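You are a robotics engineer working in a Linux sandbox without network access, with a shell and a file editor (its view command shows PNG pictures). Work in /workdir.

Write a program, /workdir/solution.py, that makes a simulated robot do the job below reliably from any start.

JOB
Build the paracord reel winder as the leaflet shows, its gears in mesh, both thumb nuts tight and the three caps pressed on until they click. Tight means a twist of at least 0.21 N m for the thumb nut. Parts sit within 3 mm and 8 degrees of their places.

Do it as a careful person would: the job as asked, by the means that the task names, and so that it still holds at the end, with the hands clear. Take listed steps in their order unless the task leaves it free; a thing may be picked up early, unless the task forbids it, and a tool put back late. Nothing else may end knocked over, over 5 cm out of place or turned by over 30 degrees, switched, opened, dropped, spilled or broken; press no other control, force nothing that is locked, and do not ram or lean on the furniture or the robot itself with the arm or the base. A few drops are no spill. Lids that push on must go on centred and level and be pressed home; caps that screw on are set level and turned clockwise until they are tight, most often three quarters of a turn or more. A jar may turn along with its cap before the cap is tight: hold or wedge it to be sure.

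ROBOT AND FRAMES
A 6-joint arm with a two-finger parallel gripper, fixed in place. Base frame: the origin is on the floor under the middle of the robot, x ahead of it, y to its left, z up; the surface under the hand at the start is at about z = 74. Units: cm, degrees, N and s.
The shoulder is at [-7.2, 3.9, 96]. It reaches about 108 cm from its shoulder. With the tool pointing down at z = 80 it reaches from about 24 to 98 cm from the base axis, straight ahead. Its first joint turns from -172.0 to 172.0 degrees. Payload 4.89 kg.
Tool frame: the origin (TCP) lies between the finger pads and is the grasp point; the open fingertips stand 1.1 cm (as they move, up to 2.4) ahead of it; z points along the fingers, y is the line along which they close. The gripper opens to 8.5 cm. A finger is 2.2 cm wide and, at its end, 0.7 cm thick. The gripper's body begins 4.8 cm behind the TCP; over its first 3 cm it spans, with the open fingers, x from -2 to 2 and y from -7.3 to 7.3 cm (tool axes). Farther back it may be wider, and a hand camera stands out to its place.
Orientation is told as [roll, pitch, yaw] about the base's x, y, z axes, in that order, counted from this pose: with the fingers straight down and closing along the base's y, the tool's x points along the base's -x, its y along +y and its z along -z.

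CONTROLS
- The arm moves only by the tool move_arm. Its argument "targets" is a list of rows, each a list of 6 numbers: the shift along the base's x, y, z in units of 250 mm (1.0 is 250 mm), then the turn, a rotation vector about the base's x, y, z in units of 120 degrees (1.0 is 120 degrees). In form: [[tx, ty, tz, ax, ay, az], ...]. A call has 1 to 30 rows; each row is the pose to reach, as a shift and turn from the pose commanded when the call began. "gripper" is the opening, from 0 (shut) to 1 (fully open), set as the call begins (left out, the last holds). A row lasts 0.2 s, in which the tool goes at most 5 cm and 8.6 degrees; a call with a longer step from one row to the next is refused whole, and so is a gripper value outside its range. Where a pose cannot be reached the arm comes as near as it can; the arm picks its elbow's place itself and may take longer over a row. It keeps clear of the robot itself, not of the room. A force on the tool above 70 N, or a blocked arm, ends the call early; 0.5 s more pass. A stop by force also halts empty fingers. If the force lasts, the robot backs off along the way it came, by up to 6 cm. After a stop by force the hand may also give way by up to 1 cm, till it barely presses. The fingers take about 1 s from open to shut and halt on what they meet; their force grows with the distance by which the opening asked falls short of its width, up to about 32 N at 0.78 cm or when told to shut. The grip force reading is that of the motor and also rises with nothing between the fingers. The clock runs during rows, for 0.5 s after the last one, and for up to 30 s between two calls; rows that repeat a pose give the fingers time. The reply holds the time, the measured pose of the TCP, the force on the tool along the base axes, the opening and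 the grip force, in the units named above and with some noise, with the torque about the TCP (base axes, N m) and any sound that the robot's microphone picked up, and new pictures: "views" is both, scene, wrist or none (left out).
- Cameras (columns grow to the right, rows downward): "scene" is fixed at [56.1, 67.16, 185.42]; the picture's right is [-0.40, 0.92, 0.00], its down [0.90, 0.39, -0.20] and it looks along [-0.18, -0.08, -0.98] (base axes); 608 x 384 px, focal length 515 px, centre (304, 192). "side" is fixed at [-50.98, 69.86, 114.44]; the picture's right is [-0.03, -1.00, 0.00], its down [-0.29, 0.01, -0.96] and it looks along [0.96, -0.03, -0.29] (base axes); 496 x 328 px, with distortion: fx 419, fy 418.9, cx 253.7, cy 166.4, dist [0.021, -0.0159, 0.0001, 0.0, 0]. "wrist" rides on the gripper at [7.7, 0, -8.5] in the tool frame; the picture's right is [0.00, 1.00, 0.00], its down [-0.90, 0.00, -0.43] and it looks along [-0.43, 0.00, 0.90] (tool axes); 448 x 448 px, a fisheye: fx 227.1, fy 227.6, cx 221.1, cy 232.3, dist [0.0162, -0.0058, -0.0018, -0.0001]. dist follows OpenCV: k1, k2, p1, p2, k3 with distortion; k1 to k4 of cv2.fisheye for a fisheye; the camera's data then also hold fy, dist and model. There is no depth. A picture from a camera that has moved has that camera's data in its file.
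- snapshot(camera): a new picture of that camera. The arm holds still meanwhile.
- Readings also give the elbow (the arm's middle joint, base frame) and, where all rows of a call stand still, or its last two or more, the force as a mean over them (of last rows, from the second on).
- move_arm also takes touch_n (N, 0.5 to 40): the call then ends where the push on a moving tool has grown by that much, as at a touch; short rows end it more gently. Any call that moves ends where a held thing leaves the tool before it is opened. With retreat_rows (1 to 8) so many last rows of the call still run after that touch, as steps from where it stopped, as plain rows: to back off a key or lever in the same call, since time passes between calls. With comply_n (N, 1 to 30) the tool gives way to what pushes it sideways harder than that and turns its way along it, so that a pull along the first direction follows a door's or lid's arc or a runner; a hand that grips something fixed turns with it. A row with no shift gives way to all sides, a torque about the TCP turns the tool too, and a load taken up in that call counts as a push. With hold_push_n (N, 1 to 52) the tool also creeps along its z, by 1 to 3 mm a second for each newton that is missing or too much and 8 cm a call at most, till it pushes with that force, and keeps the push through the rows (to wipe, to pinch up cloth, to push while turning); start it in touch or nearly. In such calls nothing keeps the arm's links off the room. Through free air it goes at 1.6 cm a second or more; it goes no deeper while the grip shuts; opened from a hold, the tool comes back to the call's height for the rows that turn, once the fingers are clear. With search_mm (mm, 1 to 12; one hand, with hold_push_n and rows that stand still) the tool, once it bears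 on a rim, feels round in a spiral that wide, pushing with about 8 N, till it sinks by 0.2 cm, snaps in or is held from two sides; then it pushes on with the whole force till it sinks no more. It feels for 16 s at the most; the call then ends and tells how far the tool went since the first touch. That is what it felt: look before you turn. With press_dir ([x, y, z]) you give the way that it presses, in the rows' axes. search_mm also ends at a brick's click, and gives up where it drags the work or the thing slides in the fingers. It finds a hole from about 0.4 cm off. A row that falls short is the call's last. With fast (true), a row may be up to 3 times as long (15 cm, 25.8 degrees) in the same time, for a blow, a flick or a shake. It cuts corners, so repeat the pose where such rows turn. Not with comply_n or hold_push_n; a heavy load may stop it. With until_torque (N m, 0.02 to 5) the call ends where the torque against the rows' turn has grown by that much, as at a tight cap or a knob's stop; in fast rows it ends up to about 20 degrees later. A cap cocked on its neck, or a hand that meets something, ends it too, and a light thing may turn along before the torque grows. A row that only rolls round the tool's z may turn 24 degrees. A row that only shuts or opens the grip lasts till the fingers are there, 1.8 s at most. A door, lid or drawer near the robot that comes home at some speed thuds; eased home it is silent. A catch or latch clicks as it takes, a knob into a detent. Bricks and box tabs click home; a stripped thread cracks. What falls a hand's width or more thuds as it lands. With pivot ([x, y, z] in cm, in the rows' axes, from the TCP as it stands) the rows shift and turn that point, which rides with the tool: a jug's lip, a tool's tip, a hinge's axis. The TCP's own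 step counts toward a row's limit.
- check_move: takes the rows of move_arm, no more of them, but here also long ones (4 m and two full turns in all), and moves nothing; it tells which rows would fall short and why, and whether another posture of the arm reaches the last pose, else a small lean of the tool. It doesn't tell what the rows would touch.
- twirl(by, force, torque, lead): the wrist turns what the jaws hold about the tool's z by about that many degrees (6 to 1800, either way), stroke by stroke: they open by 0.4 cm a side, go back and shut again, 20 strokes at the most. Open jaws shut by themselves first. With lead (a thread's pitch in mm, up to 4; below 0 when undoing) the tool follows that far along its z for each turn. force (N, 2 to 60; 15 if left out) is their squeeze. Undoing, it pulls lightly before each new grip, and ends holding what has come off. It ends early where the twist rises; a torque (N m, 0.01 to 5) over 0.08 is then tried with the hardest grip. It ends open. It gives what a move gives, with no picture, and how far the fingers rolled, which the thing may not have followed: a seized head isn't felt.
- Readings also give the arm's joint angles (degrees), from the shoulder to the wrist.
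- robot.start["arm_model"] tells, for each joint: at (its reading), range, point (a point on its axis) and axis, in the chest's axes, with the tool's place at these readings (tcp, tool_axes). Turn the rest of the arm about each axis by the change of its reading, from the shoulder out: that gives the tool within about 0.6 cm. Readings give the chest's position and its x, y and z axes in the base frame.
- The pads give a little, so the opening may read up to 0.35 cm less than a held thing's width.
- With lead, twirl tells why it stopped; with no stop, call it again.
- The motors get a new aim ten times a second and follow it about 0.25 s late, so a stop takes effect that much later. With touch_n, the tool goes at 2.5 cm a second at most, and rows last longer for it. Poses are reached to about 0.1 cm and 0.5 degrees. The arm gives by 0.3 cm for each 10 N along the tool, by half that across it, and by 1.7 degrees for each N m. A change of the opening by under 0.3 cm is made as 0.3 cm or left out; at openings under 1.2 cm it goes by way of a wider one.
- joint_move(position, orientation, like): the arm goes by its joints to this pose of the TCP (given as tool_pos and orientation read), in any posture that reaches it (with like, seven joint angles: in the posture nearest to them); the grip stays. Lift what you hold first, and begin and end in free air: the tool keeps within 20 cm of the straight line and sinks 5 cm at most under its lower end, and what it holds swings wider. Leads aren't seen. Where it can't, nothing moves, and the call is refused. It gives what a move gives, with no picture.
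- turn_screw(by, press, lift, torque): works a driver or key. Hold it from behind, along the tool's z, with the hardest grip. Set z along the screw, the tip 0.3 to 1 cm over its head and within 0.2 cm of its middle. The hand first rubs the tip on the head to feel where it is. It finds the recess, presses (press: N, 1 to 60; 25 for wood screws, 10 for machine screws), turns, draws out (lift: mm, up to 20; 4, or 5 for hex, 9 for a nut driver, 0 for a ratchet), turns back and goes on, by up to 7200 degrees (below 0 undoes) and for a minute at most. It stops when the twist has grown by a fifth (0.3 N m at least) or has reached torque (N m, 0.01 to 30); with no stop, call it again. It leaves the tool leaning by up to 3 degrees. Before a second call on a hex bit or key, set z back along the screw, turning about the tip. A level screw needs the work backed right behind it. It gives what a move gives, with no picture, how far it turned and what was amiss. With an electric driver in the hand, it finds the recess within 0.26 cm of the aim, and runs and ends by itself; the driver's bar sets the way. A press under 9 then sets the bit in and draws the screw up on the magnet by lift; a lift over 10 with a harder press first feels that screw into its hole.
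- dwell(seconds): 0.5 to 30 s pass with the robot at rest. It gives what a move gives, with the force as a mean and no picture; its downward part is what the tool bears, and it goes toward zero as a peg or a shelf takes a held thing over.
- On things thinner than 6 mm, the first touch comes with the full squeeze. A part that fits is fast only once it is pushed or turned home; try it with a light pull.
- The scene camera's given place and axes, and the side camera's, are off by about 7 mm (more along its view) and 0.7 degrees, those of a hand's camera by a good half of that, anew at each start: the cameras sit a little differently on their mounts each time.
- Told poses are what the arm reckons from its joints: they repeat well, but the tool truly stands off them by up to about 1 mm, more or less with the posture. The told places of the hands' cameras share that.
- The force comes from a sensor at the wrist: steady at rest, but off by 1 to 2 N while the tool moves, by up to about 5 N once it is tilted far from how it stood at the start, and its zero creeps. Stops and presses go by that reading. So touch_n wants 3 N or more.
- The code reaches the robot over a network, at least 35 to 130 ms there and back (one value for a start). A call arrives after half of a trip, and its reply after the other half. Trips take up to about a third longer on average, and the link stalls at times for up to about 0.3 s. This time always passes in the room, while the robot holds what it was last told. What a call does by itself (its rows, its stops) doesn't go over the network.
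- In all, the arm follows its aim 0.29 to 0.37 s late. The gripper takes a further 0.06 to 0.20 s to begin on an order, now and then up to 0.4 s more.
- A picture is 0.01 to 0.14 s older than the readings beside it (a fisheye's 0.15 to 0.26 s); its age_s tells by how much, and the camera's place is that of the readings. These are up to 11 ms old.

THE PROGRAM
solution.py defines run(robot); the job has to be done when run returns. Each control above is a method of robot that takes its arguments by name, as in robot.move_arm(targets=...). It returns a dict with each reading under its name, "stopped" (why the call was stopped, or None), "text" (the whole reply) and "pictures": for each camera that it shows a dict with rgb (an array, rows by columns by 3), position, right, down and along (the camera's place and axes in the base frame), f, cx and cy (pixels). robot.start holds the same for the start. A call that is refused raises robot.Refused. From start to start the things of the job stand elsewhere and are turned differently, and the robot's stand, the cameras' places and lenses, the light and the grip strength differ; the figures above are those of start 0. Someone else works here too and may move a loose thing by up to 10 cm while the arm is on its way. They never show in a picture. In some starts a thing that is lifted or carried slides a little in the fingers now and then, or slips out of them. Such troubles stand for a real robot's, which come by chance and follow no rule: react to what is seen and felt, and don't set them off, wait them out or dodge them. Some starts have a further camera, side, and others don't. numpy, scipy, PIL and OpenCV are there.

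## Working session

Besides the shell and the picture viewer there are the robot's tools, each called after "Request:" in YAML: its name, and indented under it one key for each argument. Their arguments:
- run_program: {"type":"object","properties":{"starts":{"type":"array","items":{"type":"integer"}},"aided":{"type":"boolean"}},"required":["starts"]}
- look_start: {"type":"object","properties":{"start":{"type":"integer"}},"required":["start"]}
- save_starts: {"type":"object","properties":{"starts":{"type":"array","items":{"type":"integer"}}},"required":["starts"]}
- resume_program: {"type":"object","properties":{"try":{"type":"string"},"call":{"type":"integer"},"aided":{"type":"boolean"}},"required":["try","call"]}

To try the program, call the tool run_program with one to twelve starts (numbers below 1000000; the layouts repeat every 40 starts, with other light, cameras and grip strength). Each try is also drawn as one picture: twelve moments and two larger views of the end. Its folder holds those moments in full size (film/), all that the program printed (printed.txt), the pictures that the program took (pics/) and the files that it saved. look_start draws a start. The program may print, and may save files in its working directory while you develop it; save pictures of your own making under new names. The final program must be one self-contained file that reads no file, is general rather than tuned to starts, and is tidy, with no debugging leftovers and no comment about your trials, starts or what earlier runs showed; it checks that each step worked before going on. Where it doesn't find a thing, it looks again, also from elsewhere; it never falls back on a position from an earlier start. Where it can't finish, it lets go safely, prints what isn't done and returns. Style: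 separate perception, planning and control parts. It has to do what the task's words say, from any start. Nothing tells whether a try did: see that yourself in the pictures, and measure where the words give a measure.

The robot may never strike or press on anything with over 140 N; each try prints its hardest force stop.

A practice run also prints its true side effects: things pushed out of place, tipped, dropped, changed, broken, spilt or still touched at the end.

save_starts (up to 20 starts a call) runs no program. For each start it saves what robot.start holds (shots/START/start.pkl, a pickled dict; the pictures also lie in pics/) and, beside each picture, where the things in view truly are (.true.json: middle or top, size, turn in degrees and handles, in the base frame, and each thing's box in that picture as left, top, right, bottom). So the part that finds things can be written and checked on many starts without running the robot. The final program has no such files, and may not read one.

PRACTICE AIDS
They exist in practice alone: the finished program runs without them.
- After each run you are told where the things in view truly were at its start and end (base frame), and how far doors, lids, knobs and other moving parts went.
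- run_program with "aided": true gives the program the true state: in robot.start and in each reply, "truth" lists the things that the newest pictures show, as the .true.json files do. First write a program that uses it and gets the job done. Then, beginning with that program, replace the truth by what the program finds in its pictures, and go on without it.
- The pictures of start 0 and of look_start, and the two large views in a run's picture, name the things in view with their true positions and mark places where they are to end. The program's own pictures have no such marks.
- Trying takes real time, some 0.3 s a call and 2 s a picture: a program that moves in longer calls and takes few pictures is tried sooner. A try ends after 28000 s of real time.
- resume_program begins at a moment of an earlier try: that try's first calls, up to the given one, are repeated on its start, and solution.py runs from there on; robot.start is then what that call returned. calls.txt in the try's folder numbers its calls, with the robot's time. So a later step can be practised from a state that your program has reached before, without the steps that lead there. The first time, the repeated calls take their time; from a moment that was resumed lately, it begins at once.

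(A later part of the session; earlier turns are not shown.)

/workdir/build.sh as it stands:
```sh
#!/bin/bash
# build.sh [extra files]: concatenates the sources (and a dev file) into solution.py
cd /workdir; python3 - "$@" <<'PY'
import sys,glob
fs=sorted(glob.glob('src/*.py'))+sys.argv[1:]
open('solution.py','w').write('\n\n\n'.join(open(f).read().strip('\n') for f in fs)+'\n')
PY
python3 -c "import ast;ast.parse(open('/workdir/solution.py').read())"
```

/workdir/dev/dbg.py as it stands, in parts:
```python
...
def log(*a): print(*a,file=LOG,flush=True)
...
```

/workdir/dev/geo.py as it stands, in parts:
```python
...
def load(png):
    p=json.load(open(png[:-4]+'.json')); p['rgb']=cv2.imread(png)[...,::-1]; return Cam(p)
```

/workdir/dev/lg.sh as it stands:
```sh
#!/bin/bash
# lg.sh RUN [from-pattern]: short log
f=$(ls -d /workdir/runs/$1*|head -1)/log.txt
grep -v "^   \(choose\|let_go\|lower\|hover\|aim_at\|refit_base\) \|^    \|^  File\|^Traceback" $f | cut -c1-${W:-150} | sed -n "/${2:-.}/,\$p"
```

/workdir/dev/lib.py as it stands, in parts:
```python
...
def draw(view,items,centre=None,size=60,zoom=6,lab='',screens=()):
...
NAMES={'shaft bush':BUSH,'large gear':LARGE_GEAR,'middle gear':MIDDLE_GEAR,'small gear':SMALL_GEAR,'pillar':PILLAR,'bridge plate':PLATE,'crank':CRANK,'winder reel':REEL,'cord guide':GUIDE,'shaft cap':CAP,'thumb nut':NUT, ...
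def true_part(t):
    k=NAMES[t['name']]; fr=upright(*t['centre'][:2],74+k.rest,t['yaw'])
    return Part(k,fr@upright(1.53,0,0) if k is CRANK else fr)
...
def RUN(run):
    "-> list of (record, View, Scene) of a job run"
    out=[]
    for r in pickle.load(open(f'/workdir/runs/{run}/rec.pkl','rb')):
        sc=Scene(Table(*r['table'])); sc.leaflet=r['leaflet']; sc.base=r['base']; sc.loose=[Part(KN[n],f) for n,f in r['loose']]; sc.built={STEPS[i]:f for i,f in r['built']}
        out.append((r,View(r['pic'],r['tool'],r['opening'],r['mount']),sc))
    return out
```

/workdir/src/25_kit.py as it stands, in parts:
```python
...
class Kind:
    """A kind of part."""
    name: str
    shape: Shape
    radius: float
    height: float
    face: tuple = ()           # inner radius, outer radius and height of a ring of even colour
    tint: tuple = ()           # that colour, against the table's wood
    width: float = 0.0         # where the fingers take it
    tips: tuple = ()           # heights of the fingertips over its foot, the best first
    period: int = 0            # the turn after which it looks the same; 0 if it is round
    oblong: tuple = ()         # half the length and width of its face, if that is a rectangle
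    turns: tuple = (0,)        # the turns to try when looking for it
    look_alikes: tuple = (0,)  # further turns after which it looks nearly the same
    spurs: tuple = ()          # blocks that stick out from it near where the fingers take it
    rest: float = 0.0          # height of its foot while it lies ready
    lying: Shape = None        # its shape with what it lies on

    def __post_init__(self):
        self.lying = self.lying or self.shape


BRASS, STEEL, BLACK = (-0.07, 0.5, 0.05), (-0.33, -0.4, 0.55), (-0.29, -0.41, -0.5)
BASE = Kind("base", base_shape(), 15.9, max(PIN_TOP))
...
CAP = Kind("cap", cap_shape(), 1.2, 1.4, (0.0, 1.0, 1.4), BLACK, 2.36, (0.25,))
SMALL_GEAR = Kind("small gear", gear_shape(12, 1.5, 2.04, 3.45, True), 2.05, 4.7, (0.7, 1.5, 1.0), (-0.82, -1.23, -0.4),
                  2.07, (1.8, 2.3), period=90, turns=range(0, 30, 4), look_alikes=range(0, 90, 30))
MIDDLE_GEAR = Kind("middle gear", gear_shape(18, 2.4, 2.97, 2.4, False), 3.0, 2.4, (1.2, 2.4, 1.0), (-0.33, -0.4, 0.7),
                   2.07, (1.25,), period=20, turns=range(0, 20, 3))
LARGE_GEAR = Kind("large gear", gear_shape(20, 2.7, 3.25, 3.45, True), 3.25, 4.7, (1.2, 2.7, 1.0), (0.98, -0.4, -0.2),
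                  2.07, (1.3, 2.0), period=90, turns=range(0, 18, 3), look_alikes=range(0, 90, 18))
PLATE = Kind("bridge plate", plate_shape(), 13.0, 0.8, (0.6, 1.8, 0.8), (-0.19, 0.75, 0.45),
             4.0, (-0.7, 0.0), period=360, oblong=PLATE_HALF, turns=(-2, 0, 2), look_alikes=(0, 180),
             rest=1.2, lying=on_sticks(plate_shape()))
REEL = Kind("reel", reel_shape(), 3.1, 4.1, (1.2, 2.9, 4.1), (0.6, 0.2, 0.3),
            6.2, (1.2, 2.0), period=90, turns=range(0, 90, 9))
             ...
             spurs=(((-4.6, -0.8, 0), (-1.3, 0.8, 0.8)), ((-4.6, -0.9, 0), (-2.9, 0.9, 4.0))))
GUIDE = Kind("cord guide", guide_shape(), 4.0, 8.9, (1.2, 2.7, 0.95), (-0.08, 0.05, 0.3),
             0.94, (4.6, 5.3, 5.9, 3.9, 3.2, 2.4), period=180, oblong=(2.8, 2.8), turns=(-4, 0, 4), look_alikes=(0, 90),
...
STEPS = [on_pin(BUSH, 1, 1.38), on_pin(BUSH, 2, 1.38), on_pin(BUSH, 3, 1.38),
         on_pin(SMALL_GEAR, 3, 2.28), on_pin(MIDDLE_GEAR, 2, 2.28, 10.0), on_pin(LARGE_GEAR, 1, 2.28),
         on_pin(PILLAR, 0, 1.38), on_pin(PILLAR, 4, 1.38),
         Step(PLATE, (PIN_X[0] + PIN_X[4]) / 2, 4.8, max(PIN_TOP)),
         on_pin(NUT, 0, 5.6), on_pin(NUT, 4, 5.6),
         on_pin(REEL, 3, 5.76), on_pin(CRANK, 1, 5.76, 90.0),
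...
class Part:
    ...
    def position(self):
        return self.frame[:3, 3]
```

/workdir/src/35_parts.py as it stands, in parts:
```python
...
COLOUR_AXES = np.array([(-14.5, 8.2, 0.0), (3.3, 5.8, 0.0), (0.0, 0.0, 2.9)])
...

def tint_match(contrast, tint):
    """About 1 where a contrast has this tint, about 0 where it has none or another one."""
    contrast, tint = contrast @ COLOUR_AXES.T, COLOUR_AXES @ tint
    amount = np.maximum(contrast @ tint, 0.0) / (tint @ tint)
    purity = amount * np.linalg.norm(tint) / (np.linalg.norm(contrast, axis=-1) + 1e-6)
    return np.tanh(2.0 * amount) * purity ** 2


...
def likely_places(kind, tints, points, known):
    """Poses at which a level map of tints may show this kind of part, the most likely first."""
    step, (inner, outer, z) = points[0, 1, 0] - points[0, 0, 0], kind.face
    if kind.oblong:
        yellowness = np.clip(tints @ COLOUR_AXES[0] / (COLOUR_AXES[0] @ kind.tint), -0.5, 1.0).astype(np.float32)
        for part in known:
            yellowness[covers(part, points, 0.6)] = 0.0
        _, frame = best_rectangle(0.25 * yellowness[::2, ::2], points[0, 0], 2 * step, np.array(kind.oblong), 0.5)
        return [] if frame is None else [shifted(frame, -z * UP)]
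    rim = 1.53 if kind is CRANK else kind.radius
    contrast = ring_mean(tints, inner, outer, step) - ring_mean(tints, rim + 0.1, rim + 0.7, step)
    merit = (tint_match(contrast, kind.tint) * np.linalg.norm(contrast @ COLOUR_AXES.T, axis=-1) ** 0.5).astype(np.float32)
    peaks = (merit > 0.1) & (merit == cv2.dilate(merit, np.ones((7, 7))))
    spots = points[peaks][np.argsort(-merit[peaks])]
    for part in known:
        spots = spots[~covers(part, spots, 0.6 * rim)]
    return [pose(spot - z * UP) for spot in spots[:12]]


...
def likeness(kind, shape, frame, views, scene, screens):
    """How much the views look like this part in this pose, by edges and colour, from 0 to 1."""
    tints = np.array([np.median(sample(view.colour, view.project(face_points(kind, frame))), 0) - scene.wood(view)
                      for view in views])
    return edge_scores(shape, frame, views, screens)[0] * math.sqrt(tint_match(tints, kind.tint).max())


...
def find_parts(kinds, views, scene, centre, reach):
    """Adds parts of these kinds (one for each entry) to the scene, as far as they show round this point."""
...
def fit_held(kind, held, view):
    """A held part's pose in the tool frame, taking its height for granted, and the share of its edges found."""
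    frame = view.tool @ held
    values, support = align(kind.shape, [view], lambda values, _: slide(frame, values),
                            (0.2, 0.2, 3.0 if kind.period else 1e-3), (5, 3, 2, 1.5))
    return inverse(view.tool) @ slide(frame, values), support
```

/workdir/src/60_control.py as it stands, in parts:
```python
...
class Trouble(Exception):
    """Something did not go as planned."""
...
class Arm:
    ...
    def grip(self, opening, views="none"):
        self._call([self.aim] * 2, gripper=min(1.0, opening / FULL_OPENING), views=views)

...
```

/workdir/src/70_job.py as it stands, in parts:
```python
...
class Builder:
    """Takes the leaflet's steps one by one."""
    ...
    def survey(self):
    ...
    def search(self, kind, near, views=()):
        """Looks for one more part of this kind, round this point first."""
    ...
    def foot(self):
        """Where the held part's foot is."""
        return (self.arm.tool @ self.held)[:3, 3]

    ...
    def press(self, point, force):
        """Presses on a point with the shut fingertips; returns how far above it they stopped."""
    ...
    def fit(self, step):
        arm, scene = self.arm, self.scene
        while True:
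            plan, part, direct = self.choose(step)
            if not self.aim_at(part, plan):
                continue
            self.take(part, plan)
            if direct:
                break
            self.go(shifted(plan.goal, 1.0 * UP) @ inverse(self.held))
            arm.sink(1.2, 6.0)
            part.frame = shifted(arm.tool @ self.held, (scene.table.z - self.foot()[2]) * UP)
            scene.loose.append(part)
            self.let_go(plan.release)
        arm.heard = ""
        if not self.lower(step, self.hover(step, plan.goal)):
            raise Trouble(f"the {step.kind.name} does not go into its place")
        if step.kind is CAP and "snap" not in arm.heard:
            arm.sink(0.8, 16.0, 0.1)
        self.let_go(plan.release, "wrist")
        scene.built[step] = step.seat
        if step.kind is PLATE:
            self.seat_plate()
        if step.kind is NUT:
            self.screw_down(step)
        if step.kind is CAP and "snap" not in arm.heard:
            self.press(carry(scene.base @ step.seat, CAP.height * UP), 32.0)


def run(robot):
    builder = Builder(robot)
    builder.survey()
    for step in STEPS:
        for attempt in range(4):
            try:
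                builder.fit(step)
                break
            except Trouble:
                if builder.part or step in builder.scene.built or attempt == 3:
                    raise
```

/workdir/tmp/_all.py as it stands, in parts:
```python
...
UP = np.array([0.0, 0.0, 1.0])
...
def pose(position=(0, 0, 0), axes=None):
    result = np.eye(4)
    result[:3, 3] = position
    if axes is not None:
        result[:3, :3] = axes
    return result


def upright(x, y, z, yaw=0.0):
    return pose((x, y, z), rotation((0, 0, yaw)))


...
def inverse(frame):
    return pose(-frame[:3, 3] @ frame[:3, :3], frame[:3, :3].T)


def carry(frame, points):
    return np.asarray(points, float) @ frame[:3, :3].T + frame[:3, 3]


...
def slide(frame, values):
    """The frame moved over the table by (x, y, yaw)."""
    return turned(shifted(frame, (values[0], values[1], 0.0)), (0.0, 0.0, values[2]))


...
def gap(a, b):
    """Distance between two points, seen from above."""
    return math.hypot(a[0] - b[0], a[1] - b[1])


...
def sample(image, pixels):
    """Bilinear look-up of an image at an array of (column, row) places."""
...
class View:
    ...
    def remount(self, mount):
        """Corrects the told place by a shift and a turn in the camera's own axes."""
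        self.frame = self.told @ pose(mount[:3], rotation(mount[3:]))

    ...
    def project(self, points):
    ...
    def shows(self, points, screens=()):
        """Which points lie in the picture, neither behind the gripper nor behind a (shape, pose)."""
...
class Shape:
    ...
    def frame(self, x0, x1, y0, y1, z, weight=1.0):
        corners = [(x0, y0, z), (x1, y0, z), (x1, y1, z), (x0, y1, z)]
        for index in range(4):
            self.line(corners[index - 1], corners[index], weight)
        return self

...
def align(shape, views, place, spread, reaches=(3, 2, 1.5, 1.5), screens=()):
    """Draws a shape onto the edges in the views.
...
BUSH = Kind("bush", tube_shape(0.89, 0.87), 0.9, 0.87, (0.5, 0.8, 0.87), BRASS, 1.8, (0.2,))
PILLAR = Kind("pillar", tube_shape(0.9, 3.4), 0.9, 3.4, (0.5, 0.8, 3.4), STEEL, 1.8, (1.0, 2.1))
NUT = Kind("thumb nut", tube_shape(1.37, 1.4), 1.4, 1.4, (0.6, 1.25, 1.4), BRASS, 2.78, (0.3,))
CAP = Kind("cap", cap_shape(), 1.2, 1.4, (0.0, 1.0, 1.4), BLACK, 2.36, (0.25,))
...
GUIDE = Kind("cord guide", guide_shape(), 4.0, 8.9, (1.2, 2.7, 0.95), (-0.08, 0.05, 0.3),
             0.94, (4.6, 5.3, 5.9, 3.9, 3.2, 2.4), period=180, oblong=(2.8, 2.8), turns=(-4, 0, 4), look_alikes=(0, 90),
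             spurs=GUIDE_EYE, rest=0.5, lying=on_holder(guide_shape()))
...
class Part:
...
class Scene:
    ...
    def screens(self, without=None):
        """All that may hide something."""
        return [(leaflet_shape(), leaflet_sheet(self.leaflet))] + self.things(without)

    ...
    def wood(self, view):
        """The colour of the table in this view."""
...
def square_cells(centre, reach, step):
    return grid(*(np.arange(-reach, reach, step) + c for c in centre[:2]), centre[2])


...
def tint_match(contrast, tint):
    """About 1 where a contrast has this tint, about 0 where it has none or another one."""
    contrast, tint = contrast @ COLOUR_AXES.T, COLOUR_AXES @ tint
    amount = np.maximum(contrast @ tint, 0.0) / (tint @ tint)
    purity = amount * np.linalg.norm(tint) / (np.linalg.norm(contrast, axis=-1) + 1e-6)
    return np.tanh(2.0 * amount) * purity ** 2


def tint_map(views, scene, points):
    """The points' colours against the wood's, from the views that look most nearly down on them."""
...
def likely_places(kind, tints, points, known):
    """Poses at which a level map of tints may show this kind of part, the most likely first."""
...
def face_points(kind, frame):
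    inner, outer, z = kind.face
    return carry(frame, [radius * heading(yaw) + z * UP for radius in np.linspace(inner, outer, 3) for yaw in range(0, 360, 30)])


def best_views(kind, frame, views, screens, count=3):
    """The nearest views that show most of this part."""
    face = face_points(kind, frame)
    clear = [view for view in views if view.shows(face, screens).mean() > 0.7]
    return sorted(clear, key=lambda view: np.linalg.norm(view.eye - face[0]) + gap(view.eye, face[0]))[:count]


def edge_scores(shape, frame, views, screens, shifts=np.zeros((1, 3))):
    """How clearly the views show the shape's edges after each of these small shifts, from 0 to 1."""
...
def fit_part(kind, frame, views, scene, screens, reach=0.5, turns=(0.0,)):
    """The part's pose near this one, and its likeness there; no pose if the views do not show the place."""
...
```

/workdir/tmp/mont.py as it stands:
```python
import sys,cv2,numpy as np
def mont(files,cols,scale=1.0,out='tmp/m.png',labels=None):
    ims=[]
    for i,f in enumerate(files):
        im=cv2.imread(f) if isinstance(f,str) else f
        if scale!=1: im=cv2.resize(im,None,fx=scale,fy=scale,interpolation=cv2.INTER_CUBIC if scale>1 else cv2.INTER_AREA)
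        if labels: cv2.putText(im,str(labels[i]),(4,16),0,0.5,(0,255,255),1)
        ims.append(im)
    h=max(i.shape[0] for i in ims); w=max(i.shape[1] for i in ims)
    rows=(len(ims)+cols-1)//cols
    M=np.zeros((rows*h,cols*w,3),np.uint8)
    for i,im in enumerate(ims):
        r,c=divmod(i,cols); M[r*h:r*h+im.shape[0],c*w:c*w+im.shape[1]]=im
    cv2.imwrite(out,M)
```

```bash
cd /workdir; W=130 dev/lg.sh 021_start2 'bridge plate@' | grep -v "take \|fit_held"; echo; for s in 1 3; do grep "STOP\|!\|give\|feel\|wiggle\|heard\|press\|search" runs/021_start$s/log.txt | cut -c1-110; echo; done; W=130 dev/lg.sh 021_start4 | head -30
```

```text
   fit (bridge plate@-1.8) -> None t416 #165 F0.6 w0.00 
   sink (0.95,10.00) -> True t439 #175 F4.4 w2.72  foot[-12.96  -0.09   6.31]
   sink (2.00,10.00,0.40) -> True t450 #181 F0.3 w3.76 
   STOP stopped in row 4: the torque grew by the amount asked; the commanded pose is now the measured one #231
   sink (2.14,8.00,0.15) -> False t583 #238 F0.6 w0.00 S
   press  -> -0.01 t585 #239 F-0.2 w0.00 
   screw_down  -> None t585 #239 F-0.2 w0.00 
   fit (thumb nut@-12.9) -> None t585 #239 F-0.2 w0.00 
   sink (0.86,10.00) -> True t607 #249 F2.6 w2.81  foot[ 9.42 -0.05  6.34]
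   sink (2.00,10.00,0.40) -> True t617 #254 F-0.1 w3.76 
   STOP stopped in row 4: the torque grew by the amount asked; the commanded pose is now the measured one #304
   sink (2.14,8.00,0.15) -> False t758 #311 F1.8 w0.00 S
   press  -> -0.01 t759 #312 F-0.2 w0.00 
   screw_down  -> None t759 #312 F-0.2 w0.00 
   fit (thumb nut@9.4) -> None t759 #312 F-0.2 w0.00 
   sink (5.71,10.00) -> True t790 #323 F7.2 w6.15  foot[2.93 0.09 5.78]
   fit (reel@3.0) -> None t795 #326 F-0.0 w7.21 
   search (crank,[56.34 40.77 74.  ],(_)) -> None t799 #328 F0.0 w5.12 
   sink (2.92,10.00) -> True t823 #338 F4.8 w3.08  foot[-7.34  0.04  5.78]
   fit (crank@-7.4) -> None t828 #341 F0.9 w4.08 
   sink (0.96,10.00) -> True t848 #351 F1.5 w2.36  foot[-7.34 -0.04  7.47]
   heard snap #352
   sink (0.80,16.00,0.10) -> True t851 #352 F14.3 w2.36  foot[-7.29 -0.05  7.35]
   fit (cap@-7.4) -> None t856 #355 F0.2 w3.40 
   sink (1.06,10.00) -> True t880 #365 F1.1 w2.36  foot[-1.66 -0.01  6.17]
   heard snap #366
   sink (0.80,16.00,0.10) -> True t882 #366 F15.2 w2.36  foot[-1.7  -0.01  6.  ]
   fit (cap@-1.6) -> None t887 #369 F0.5 w3.40 
   sink (1.01,10.00) -> True t912 #379 F1.0 w2.40  foot[ 2.98 -0.02 10.13]
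   heard snap #380
   sink (0.80,16.00,0.10) -> True t915 #380 F13.7 w2.40  foot[ 3.04 -0.05  9.98]
   fit (cap@3.0) -> None t920 #383 F0.3 w3.40 
   sink (1.39,10.00) -> True t943 #393 F3.2 w1.00  foot[13.46  0.05  0.34]
   fit (cord guide@13.4) -> None t947 #396 F0.2 w1.89 

   press  -> 0.03 t416 #159 F-0.4 w0.00 
   press  -> 0.02 t427 #163 F-0.1 w0.00 
   STOP stopped in row 4: the torque grew by the amount asked; the commanded pose is now the measured one #228
   STOP stopped in row 5: the torque grew by the amount asked; the commanded pose is now the measured one #230
   press  -> 0.03 t596 #236 F-0.9 w0.00 
   STOP stopped in row 5: the torque grew by the amount asked; the commanded pose is now the measured one #302
   STOP stopped in row 14: the torque grew by the amount asked; the commanded pose is now the measured one #30
   press  -> 0.05 t774 #310 F-0.5 w0.00 
   heard snap #347
   give_way () -> None t893 #360 F4.0 w2.37  foot[-1.68 -0.01  6.13]
   heard snap #362
   heard snap #377

   wiggle ([72.05 14.46 79.21],1.50) -> None t424 #156 F3.3 w3.97  foot[-1.78  0.01  4.95]
   press  -> -0.00 t442 #164 F-0.2 w0.00 
   press  -> -0.01 t452 #168 F0.0 w0.00 
   STOP stopped in row 4: the torque grew by the amount asked; the commanded pose is now the measured one #233
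   STOP stopped in row 4: the torque grew by the amount asked; the commanded pose is now the measured one #235
   press  -> -0.02 t633 #241 F-0.7 w0.00 
   STOP stopped in row 4: the torque grew by the amount asked; the commanded pose is now the measured one #306
   STOP stopped in row 4: the torque grew by the amount asked; the commanded pose is now the measured one #308
   press  -> -0.00 t810 #314 F-0.7 w0.00 
   heard snap #351
   heard snap #363
   heard snap #376

   survey  -> None t83 #34 F0.0 w8.50 
   fit_held  -> ([0.02 0.03 2.61]/-0.2,0.71) 
   take  -> None t110 #40 F-0.3 w1.75  foot[-21.11 -14.07   2.03]
   fit_held  -> ([0.07 0.   2.61]/-0.2,0.75) 
   sink (7.37,10.00) -> True t126 #45 F5.8 w1.75  foot[-7.34 -0.03  1.41]
   fit (bush@-7.4) -> None t131 #48 F-0.3 w2.81 
   fit_held  -> ([-0.05  0.05  2.63]/0.3,0.73) 
   take  -> None t144 #54 F-0.6 w1.82  foot[-22.2  -19.74   1.98]
   fit_held  -> ([-0.07  0.01  2.63]/0.3,0.66) 
   sink (5.95,10.00) -> True t160 #59 F5.5 w1.82  foot[-1.57  0.01  1.43]
   fit (bush@-1.6) -> None t164 #62 F-0.1 w2.81 
  ! search a bush is not to be found
  ! choose a bush is not to be found
  ! fit a bush is not to be found
  ! search a bush is not to be found
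  ! choose a bush is not to be found
  ! fit a bush is not to be found
  ! search a bush is not to be found
  ! choose a bush is not to be found
  ! fit a bush is not to be found
  ! search a bush is not to be found
  ! choose a bush is not to be found
  ! fit a bush is not to be found
<run_path>.Trouble: a bush is not to be found
```

View /workdir/runs/021_start2/film.png

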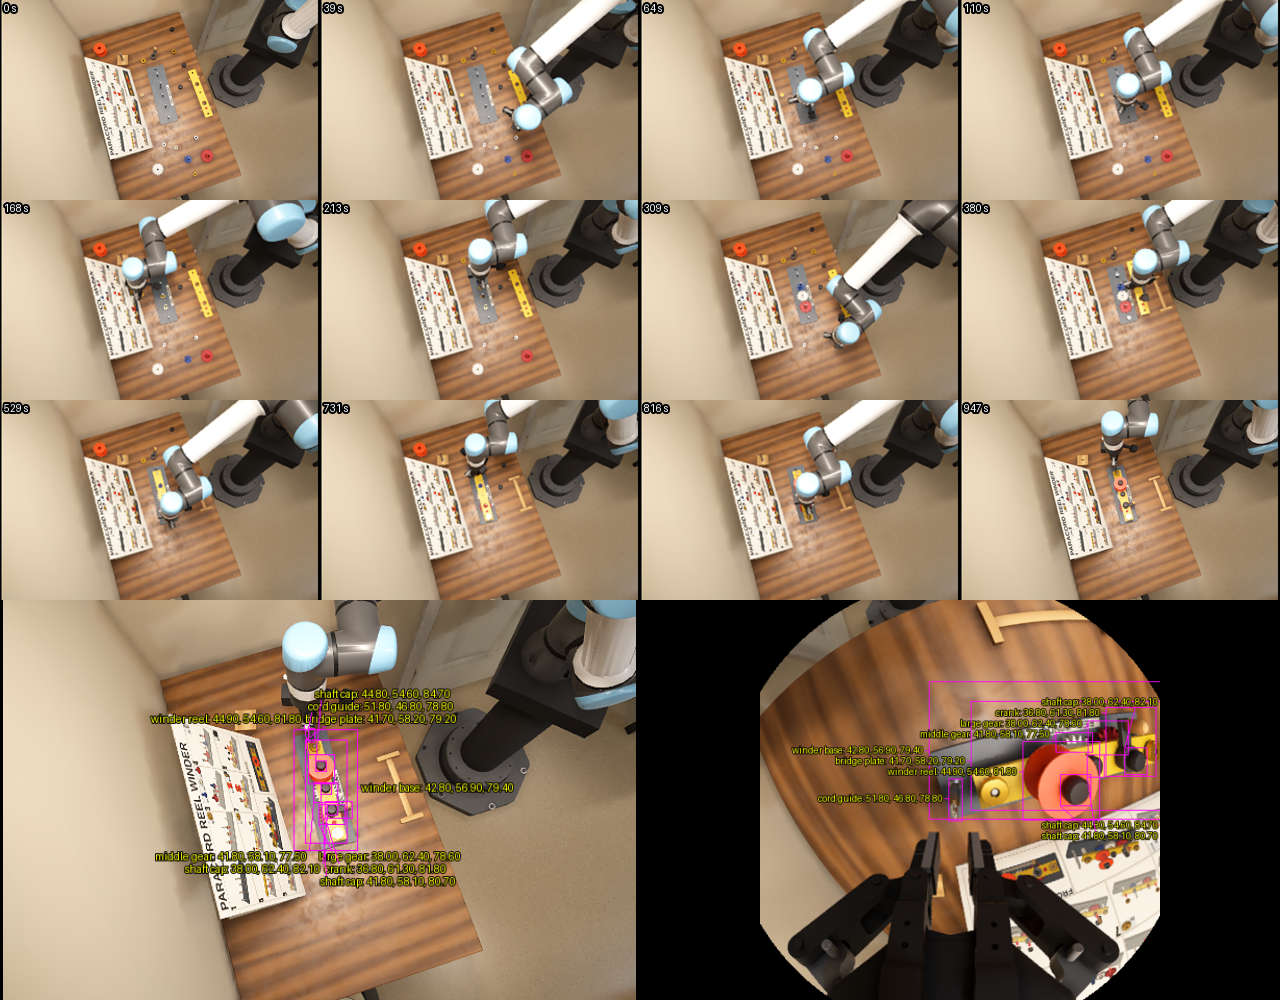

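```bash
cd /workdir && for s in 1 2 3; do tail -12 runs/021_start$s/log.txt | grep "choose\|held" | cut -c1-150; done; python3 - <<'E'
import json,glob,collections
S=collections.defaultdict(set)
for f in glob.glob('/workdir/shots/*/pics/*true.json')+glob.glob('/workdir/shots/*/*true.json'):
    d=json.load(open(f)); d=d if isinstance(d,list) else d.get('things',d)
    for t in d: S[t['name']].add(tuple(t.get('size',())))
for k,v in S.items(): print(k,v if len(v)<4 else (len(v),list(v)[:3]))
E
cat > tmp/t2.py <<'E'
exec(open('/workdir/dev/lib.py').read())
R=RUN('021_start4')
sc=R[-1][2]; print(sc.table.half, carry(inverse(sc.table.frame),(-6.5,79.8,74)))
fr=upright(-6.5,79.8,74); ims=[]
W=[v for r,v,_ in R[:16]]
for v in W: v.remount(R[-1][0]['mount'])
for i,v in enumerate(W):
    if v.shows(fr[None,:3,3])[0] and np.linalg.norm(v.eye-fr[:3,3])<50: ims.append(draw(v,[],fr[:3,3],40,4,str(i)))
print(fit_part(BUSH,fr,W[2:],sc,sc.screens(),0.5))
pts=square_cells((-6.5,79.8,74.9),8,0.2); t=tint_map(W[2:],sc,pts); print([p[:2,3] for p in likely_places(BUSH,t,pts,[])])
pts=square_cells((*sc.table.frame[:2,3],74.9),55,0.2); t=tint_map(W[2:],sc,pts); print([p[:2,3] for p in likely_places(BUSH,t,pts,[p for p in R[16][2].loose if p.kind is not BUSH])])
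cv2.imwrite('tmp/o.png',np.hstack(ims[:4]))
E
python3 tmp/t2.py
```

```text
   choose  -> (T[c4.2 lean20 yaw15 o2.9],cord guide[81.24 35.39 74.45]/-65.0,True) t938 #380 F0.1 w3.40 
   fit_held  -> ([ 2.5  -0.    8.13]/80.1,0.45) 
    truth-held [ 0.02 -0.04 -0.07] -0 [1.6, 1.9, 8.9] 0
   fit_held  -> ([2.48 0.04 8.14]/76.9,0.64) 
   choose  -> (T[c1.5 lean0 yaw20 o2.9],cord guide[69.73 50.01 74.45]/-60.3,True) t920 #383 F0.3 w3.40 
   fit_held  -> ([ 0.12 -0.01  8.33]/75.6,0.65) 
    truth-held [-0.11  0.02 -0.05] -5 [1.6, 1.9, 8.9] 0
   fit_held  -> ([ 0.02 -0.02  8.33]/74.2,0.78) 
   choose  -> (T[c1.5 lean0 yaw-19 o2.9],cord guide[ 86.02 -16.05  74.45]/81.5,True) t968 #379 F-0.1 w3.40 
   fit_held  -> ([0.14 0.02 8.28]/-104.9,0.73) 
    truth-held [-0.13 -0.05 -0.02] -5 [1.6, 1.9, 8.9] 0
   fit_held  -> ([-0.02  0.01  8.28]/-106.7,0.73) 
winder base {(30.5, 9.0, 10.9)}
shaft bush {(1.8, 1.8, 0.9)}
large gear {(6.5, 6.5, 4.7)}
middle gear {(5.9, 5.9, 2.4)}
small gear {(4.1, 4.1, 4.7)}
pillar {(1.8, 1.8, 3.4)}
bridge plate {(25.6, 4.0, 0.8)}
crank {(6.2, 3.1, 4.0)}
winder reel {(6.2, 6.2, 4.1)}
cord guide {(1.6, 1.9, 8.9)}
shaft cap {(2.4, 2.4, 1.4)}
[45.8   28.625] [-42.845 -23.373   0.   ]
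(array([[ 1.   ,  0.   ,  0.   , -6.544],
       [-0.   ,  1.   ,  0.   , 79.9  ],
       [ 0.   ,  0.   ,  1.   , 74.   ],
       [ 0.   ,  0.   ,  0.   ,  1.   ]]), np.float64(0.171735338797275))
[array([-6.1, 80. ])]
[array([14.732, 67.061]), array([10.332, 63.661]), array([18.532, 82.461]), array([19.132, 80.661]), array([18.932, 79.461]), array([12.732, 83.661]), array([14.732, 76.461]), array([11.932, 78.061]), array([17.732, 77.461]), array([-6.068, 79.861]), array([57.132, 40.061]), array([52.332, 46.861])]
```

View /workdir/tmp/o.png

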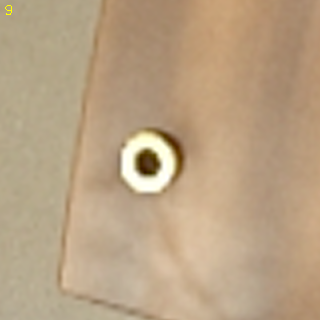

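```bash
cd /workdir && cat > tmp/t2.py <<'E'
exec(open('/workdir/dev/lib.py').read())
ims=[]
for run in ('021_start2','021_start1'):
    R=RUN(run)
    r,v,sc=R[-3]; p=[p for p in sc.loose if p.kind is GUIDE][0]
    ims.append(draw(v,[(GUIDE.shape,p.frame)],p.position+5*UP,75,3))
    r2,v2,_=R[-2]; ims.append(draw(v2,[(GUIDE.shape,p.frame)],p.position+5*UP,75,3))
    r3,v3,_=R[-1]; f=v3.tool@inverse(v2.tool)@p.frame; ims.append(draw(v3,[],f[:3,3]+5*UP,75,3))
cv2.imwrite('tmp/o.png',np.vstack([np.hstack(ims[:3]),np.hstack(ims[3:])]))
E
python3 tmp/t2.py
```

```text
(no output)
```

View /workdir/tmp/o.png

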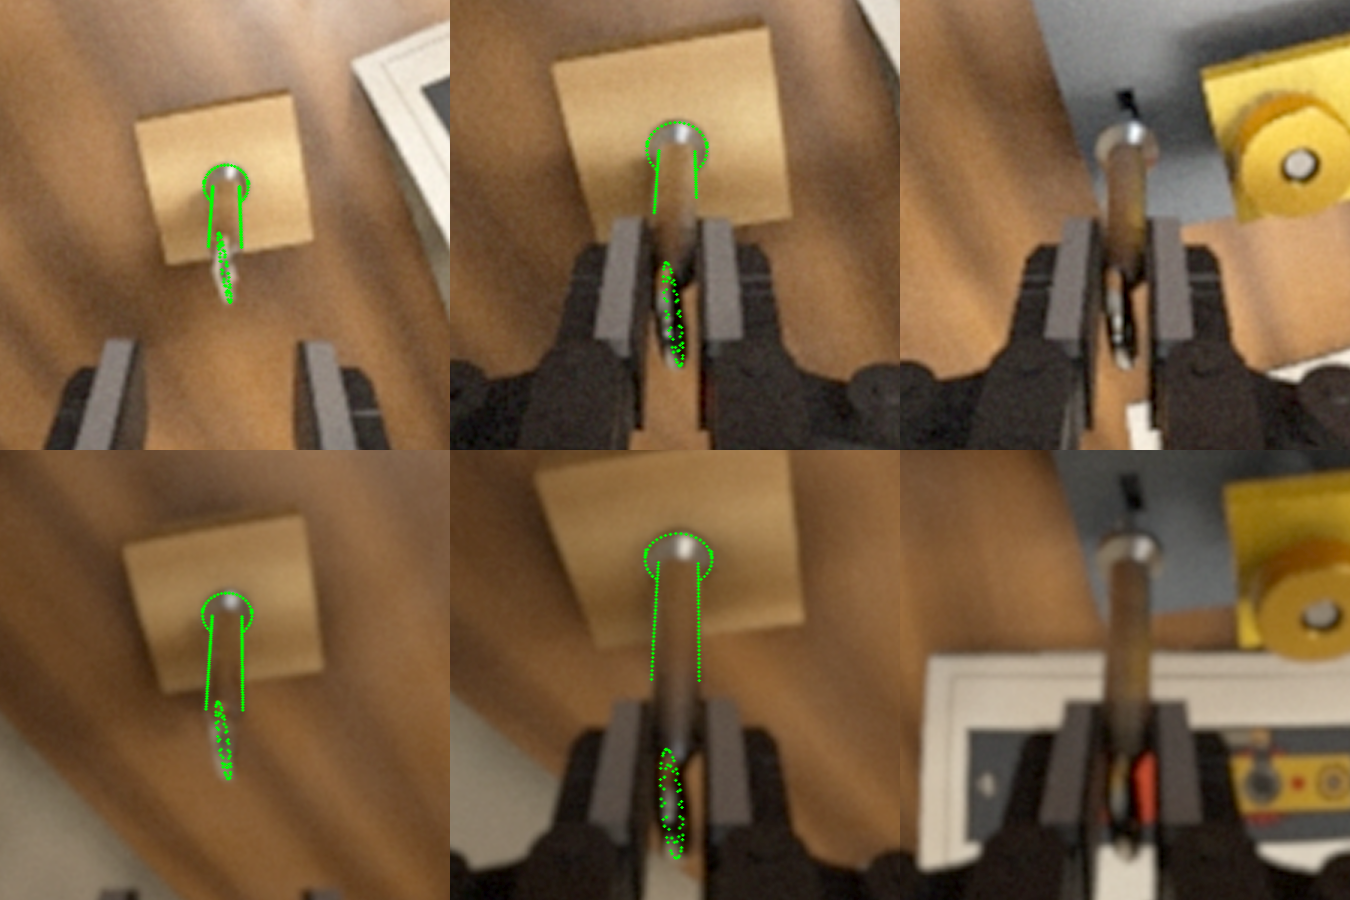

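```bash
cd /workdir && cat > dev/slides.py <<'E'
import sys,re,glob
for f in sorted(sum((glob.glob(f'/workdir/runs/{a}*/log.txt') for a in sys.argv[1:]),[])):
    L=open(f).read().splitlines(); name=''; out=[]
    for i,l in enumerate(L):
        m=re.match(r'\s+choose .*?\],([a-z ]+)\[',l)
        if m: name=m[1]
        m=re.match(r'\s+truth-held \[(.*?)\] (\S+) .*\] (\S*)',l)
        if m:
            v=[float(x) for x in m[1].split()]
            if max(map(abs,v))>0.17 or (abs(float(m[2]))>2.5) or (m[3] and abs(float(m[3]))>1): out.append((name,v,m[2],m[3]))
    print(f.split('/')[-2],out)
E
python3 dev/slides.py 021; grep -h "refit_base" runs/021_start[123]/log.txt | awk '{print $3,$4,$5,$6}' | cut -c1-40 | paste - - - | head -20
```

```text
021_start1 []
021_start2 [('cord guide', [-0.11, 0.02, -0.05], '-5', '0')]
021_start3 [('cord guide', [-0.13, -0.05, -0.02], '-5', '0')]
021_start4 []
[49.91 53.94 74.02]/-35.9 	[49.94 53.95 73.98]/-36.0 	[49.91 53.9 74.01]/-36.0 
[49.93 53.89 74.02]/-35.9 	[49.93 53.92 73.96]/-35.9 	[49.98 53.92 73.95]/-35.7 
[49.93 53.91 73.97]/-35.9 	[49.94 53.91 73.99]/-36.0 	[49.93 53.89 74.07]/-35.9 
[49.98 53.96 73.97]/-35.6 	[49.97 53.89 73.96]/-36.0 	[49.95 53.94 74.01]/-35.8 
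[49.91 53.94 74.01]/-35.9 	[49.92 53.91 74.02]/-35.9 	[49.98 53.87 73.94]/-36.0 
[49.99 53.85 73.95]/-35.9 	[49.91 53.91 74.05]/-36.1 	[42.87 56.85 73.96]/-48.6 
[42.87 56.89 73.97]/-48.5 	[42.85 56.87 74.01]/-48.6 	[42.86 56.86 73.98]/-48.5 
[42.82 56.78 73.91]/-48.5 	[42.87 56.87 74.01]/-48.6 	[42.78 56.88 74. ]/-48.4
[42.9 56.87 74.01]/-48.5 	[42.86 56.76 74.04]/-48.5 	[42.91 56.78 73.96]/-48.6 
[42.91 56.83 74.03]/-48.5 	[42.94 56.84 73.83]/-48.7 	[42.88 56.84 74.04]/-48.6 
[42.88 56.88 74. ]/-48.6	[42.89 56.84 73.94]/-48.6 	[42.86 56.82 74.02]/-48.7 
[42.92 56.87 74. ]/-48.5	[71.99 12.73 74.01]/-90.0 	[72.02 12.76 74.03]/-90.0 
[72.01 12.75 73.89]/-90.0 	[71.98 12.78 73.87]/-90.0 	[72.05 12.69 73.91]/-89.9 
[71.98 12.72 74.01]/-90.0 	[72.01 12.78 73.94]/-90.0 	[72.03 12.8 73.87]/-90.1 
[71.99 12.73 73.97]/-90.0 	[72.05 12.7 74.05]/-90.0 	[71.99 12.77 74. ]/-90.2
[71.98 12.72 74.08]/-90.0 	[71.99 12.74 74.06]/-90.0 	[72.04 12.69 74.01]/-89.9 
[72. 12.77 73.88]/-89.7 	[71.99 12.68 73.89]/-89.9 	[72.02 12.72 74. ]/-89.9
```

```bash
cd /workdir && cat >> dev/lib.py <<'E'
def TRUTH(run):
    "true parts at the start, from the aided records (first sighting of each)"
    T=[]
    for r in pickle.load(open(f'/workdir/runs/{run}/rec.pkl','rb')):
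        if r['caller']!='look_at': break
        for t in r['truth'] or []:
            if t['name'] in NAMES and not any(u['name']==t['name'] and gap(u['centre'],t['centre'])<1 for u in T): T.append(t)
    return [true_part(t) for t in T]
def SURVEY(run):
    "-> calibrated survey views, empty scene, parts found in the run"
    R=RUN(run); n=next(i for i,(r,_,_) in enumerate(R) if r['loose']); W=[v for _,v,_ in R[:n]]
    for v in W: v.remount(R[n][0]['mount'])
    sc=R[n][2]; found=sc.loose; sc.loose=[]; return W,sc,found
E
cat > tmp/t2.py <<'E'
exec(open('/workdir/dev/lib.py').read())
for run in ('021_start4','021_start3','021_start1'):
    W,sc,found=SURVEY(run); sc.loose=found
    for p in [p for p in found if p.kind in (BUSH,NUT,PILLAR)]+([Part(BUSH,upright(-6.54,79.9,74))] if run[-1]=='4' else []):
        o=[]
        for v in best_views(p.kind,p.frame,W[2:],sc.screens(p),5):
            c=np.median(sample(v.colour,v.project(face_points(p.kind,p.frame))),0)-sc.wood(v)
            m=tint_match(c,p.kind.tint)
            if m<0.5: o.append('%s%s m%.2f'%(c.round(2),np.median(sample(v.rgb,v.project(face_points(p.kind,p.frame))),0),m))
        if o: print(run,p.kind.name,*o)
E
python3 tmp/t2.py
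```

```text
021_start4 bush [-0.32 -0.23  0.74][241.5 239.  193.5] m0.05
021_start4 bush [-0.3  -0.22  0.64][247.5 245.5 198. ] m0.04
021_start1 bush [-0.36  0.03  0.77][196.  179.  100.5] m0.50
```

```bash
cd /workdir && python3 - <<'E'
import re
def sub(f,*pairs):
    s=open(f).read()
    for a,b in zip(pairs[::2],pairs[1::2]):
        assert s.count(a)>=1,(f,a)
        s=s.replace(a,b)
    open(f,'w').write(s)
open('dev/sub.py','w').write('''def sub(f,*pairs):
    f='/workdir/'+f; s=open(f).read()
    for a,b in zip(pairs[::2],pairs[1::2]):
        assert s.count(a)>=1,(f,a)
        s=s.replace(a,b)
    open(f,'w').write(s)
def between(f,a,b,new):
    f='/workdir/'+f; s=open(f).read(); i=s.index(a); j=s.index(b,i+1) if b else len(s)
    open(f,'w').write(s[:i]+new+s[j:])
''')
sub('src/25_kit.py',"    tint: tuple = ()           # that colour, against the table's wood","    tints: tuple = ()          # how that colour may show against the table's wood",
"BRASS, STEEL, BLACK = (-0.07, 0.5, 0.05), (-0.33, -0.4, 0.55), (-0.29, -0.41, -0.5)",
"""BRASS = (-0.07, 0.5, 0.05), (-0.32, -0.15, 0.7)     # in plain light and in glare
STEEL, BLACK, WHITE = [(-0.33, -0.4, 0.55)], [(-0.29, -0.41, -0.5)], [(-0.33, -0.4, 0.7)]
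BLUE, RED, YELLOW = [(-0.82, -1.23, -0.4)], [(0.98, -0.4, -0.2)], [(-0.19, 0.75, 0.45)]
ORANGE, PALE_WOOD = [(0.6, 0.2, 0.3)], [(-0.08, 0.05, 0.3)]""",
"(0.7, 1.5, 1.0), (-0.82, -1.23, -0.4),","(0.7, 1.5, 1.0), BLUE,","(1.2, 2.4, 1.0), (-0.33, -0.4, 0.7),","(1.2, 2.4, 1.0), WHITE,",
"(1.2, 2.7, 1.0), (0.98, -0.4, -0.2),","(1.2, 2.7, 1.0), RED,","(0.6, 1.8, 0.8), (-0.19, 0.75, 0.45),","(0.6, 1.8, 0.8), YELLOW,",
"(1.2, 2.9, 4.1), (0.6, 0.2, 0.3),","(1.2, 2.9, 4.1), ORANGE,","(1.2, 2.7, 0.95), (-0.08, 0.05, 0.3),","(1.2, 2.7, 0.95), PALE_WOOD,")
sub('src/35_parts.py','''def tint_match(contrast, tint):
    """About 1 where a contrast has this tint, about 0 where it has none or another one."""
    contrast, tint = contrast @ COLOUR_AXES.T, COLOUR_AXES @ tint
    amount = np.maximum(contrast @ tint, 0.0) / (tint @ tint)
    purity = amount * np.linalg.norm(tint) / (np.linalg.norm(contrast, axis=-1) + 1e-6)
    return np.tanh(2.0 * amount) * purity ** 2
''','''def tint_match(contrast, tints):
    """About 1 where a contrast has one of these tints, about 0 where it has none or another one."""
    contrast, tints = contrast @ COLOUR_AXES.T, tints @ COLOUR_AXES.T
    strengths = np.linalg.norm(tints, axis=1)
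    amount = np.maximum(contrast @ tints.T, 0.0) / strengths ** 2
    purity = amount * strengths / (np.linalg.norm(contrast, axis=-1, keepdims=True) + 1e-6)
    return (np.tanh(2.0 * amount) * purity ** 2).max(-1)
''',"COLOUR_AXES[0] @ kind.tint)","COLOUR_AXES[0] @ kind.tints[0])","tint_match(contrast, kind.tint)","tint_match(contrast, kind.tints)","tint_match(tints, kind.tint)","tint_match(tints, kind.tints)",
"""                            (0.2, 0.2, 3.0 if kind.period else 1e-3), (5, 3, 2, 1.5))""","""                            (0.2, 0.2, 3.0 if kind.period and kind is not GUIDE else 1e-3), (5, 3, 2, 1.5))""",
"return [pose(spot - z * UP) for spot in spots[:12]]","return [pose(spot - z * UP) for spot in spots[:24]]")
E
cat > tmp/t3.py <<'E'
exec(open('/workdir/dev/lib.py').read())
import time
for run in sys.argv[1:]:
    W,sc,found=SURVEY(run); T=TRUTH(run); t0=time.time()
    find_parts([s.kind for s in STEPS],W[2:],sc,sc.table.frame[:3,3],np.linalg.norm(sc.table.half))
    miss=[(t.kind.name,t.position[:2].round(1)) for t in T if t.kind is not BASE and not any(p.kind is t.kind and gap(p.position,t.position)<0.4 for p in sc.loose)]
    false=[(p.kind.name,p.position[:2].round(1)) for p in sc.loose if p.kind is not NUT and not any(p.kind is t.kind and gap(p.position,t.position)<0.4 for t in T)]
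    sco=[(fit_part(p.kind,p.frame,W[2:],sc,sc.screens(p),0.1)[1],p.kind.name) for p in sc.loose]
    print(run,len(sc.loose),'miss',miss,'false',false,'least %.2f %s'%min(sco),'%.0fs'%(time.time()-t0))
E
export OMP_NUM_THREADS=1; python3 tmp/t3.py 021_start4 021_start1 & python3 tmp/t3.py 021_start2 021_start3; wait
```

```text
021_start2 17 miss [] false [] least 0.51 large gear 10s
021_start3 17 miss [] false [] least 0.57 small gear 14s
021_start4 17 miss [] false [] least 0.60 small gear 11s
021_start1 17 miss [] false [] least 0.40 small gear 15s
```

```bash
cd /workdir && python3 - <<'E'
exec(open('dev/sub.py').read())
between('src/70_job.py','def run(robot):',None,'''    def confirm(self, step):
        view, frame = self.arm.view(), self.scene.base @ step.seat
        screens = self.scene.screens(step)
        values, support = align(step.kind.shape, [view], lambda values, _: slide(frame, values),
                                (0.2, 0.2, 3.0 if step.kind.period else 1e-3), screens=screens)
        return values, support, edge_scores(step.kind.shape, slide(frame, values), [view], screens)[0]

    def recover(self):
        arm = self.arm
        if self.part:
            near = self.foot()
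            arm.grip(0.0, "wrist")
            arm.view()
            if arm.opening > self.part.kind.width - 0.5:
                raise Trouble("stuck with a part")
            part, self.part = self.part, None
            self.search(part.kind, near * (1, 1, 0) + self.scene.table.z * UP)


def run(robot):
    builder = Builder(robot)
    builder.survey()
    for step in STEPS:
        for attempt in range(4):
            try:
                builder.fit(step)
                break
            except Trouble as trouble:
                if step in builder.scene.built or attempt == 3 or "not to be found" in str(trouble):
                    raise
                builder.recover()
''')
sub('src/70_job.py','''            self.press(carry(scene.base @ step.seat, CAP.height * UP), 32.0)


    def confirm''','''            self.press(carry(scene.base @ step.seat, CAP.height * UP), 32.0)

    def confirm''','''        scene.built[step] = step.seat
''','''        scene.built[step] = step.seat
        self.confirm(step)
''')
E
./build.sh dev/dbg.py
```

```text
(no output)
```

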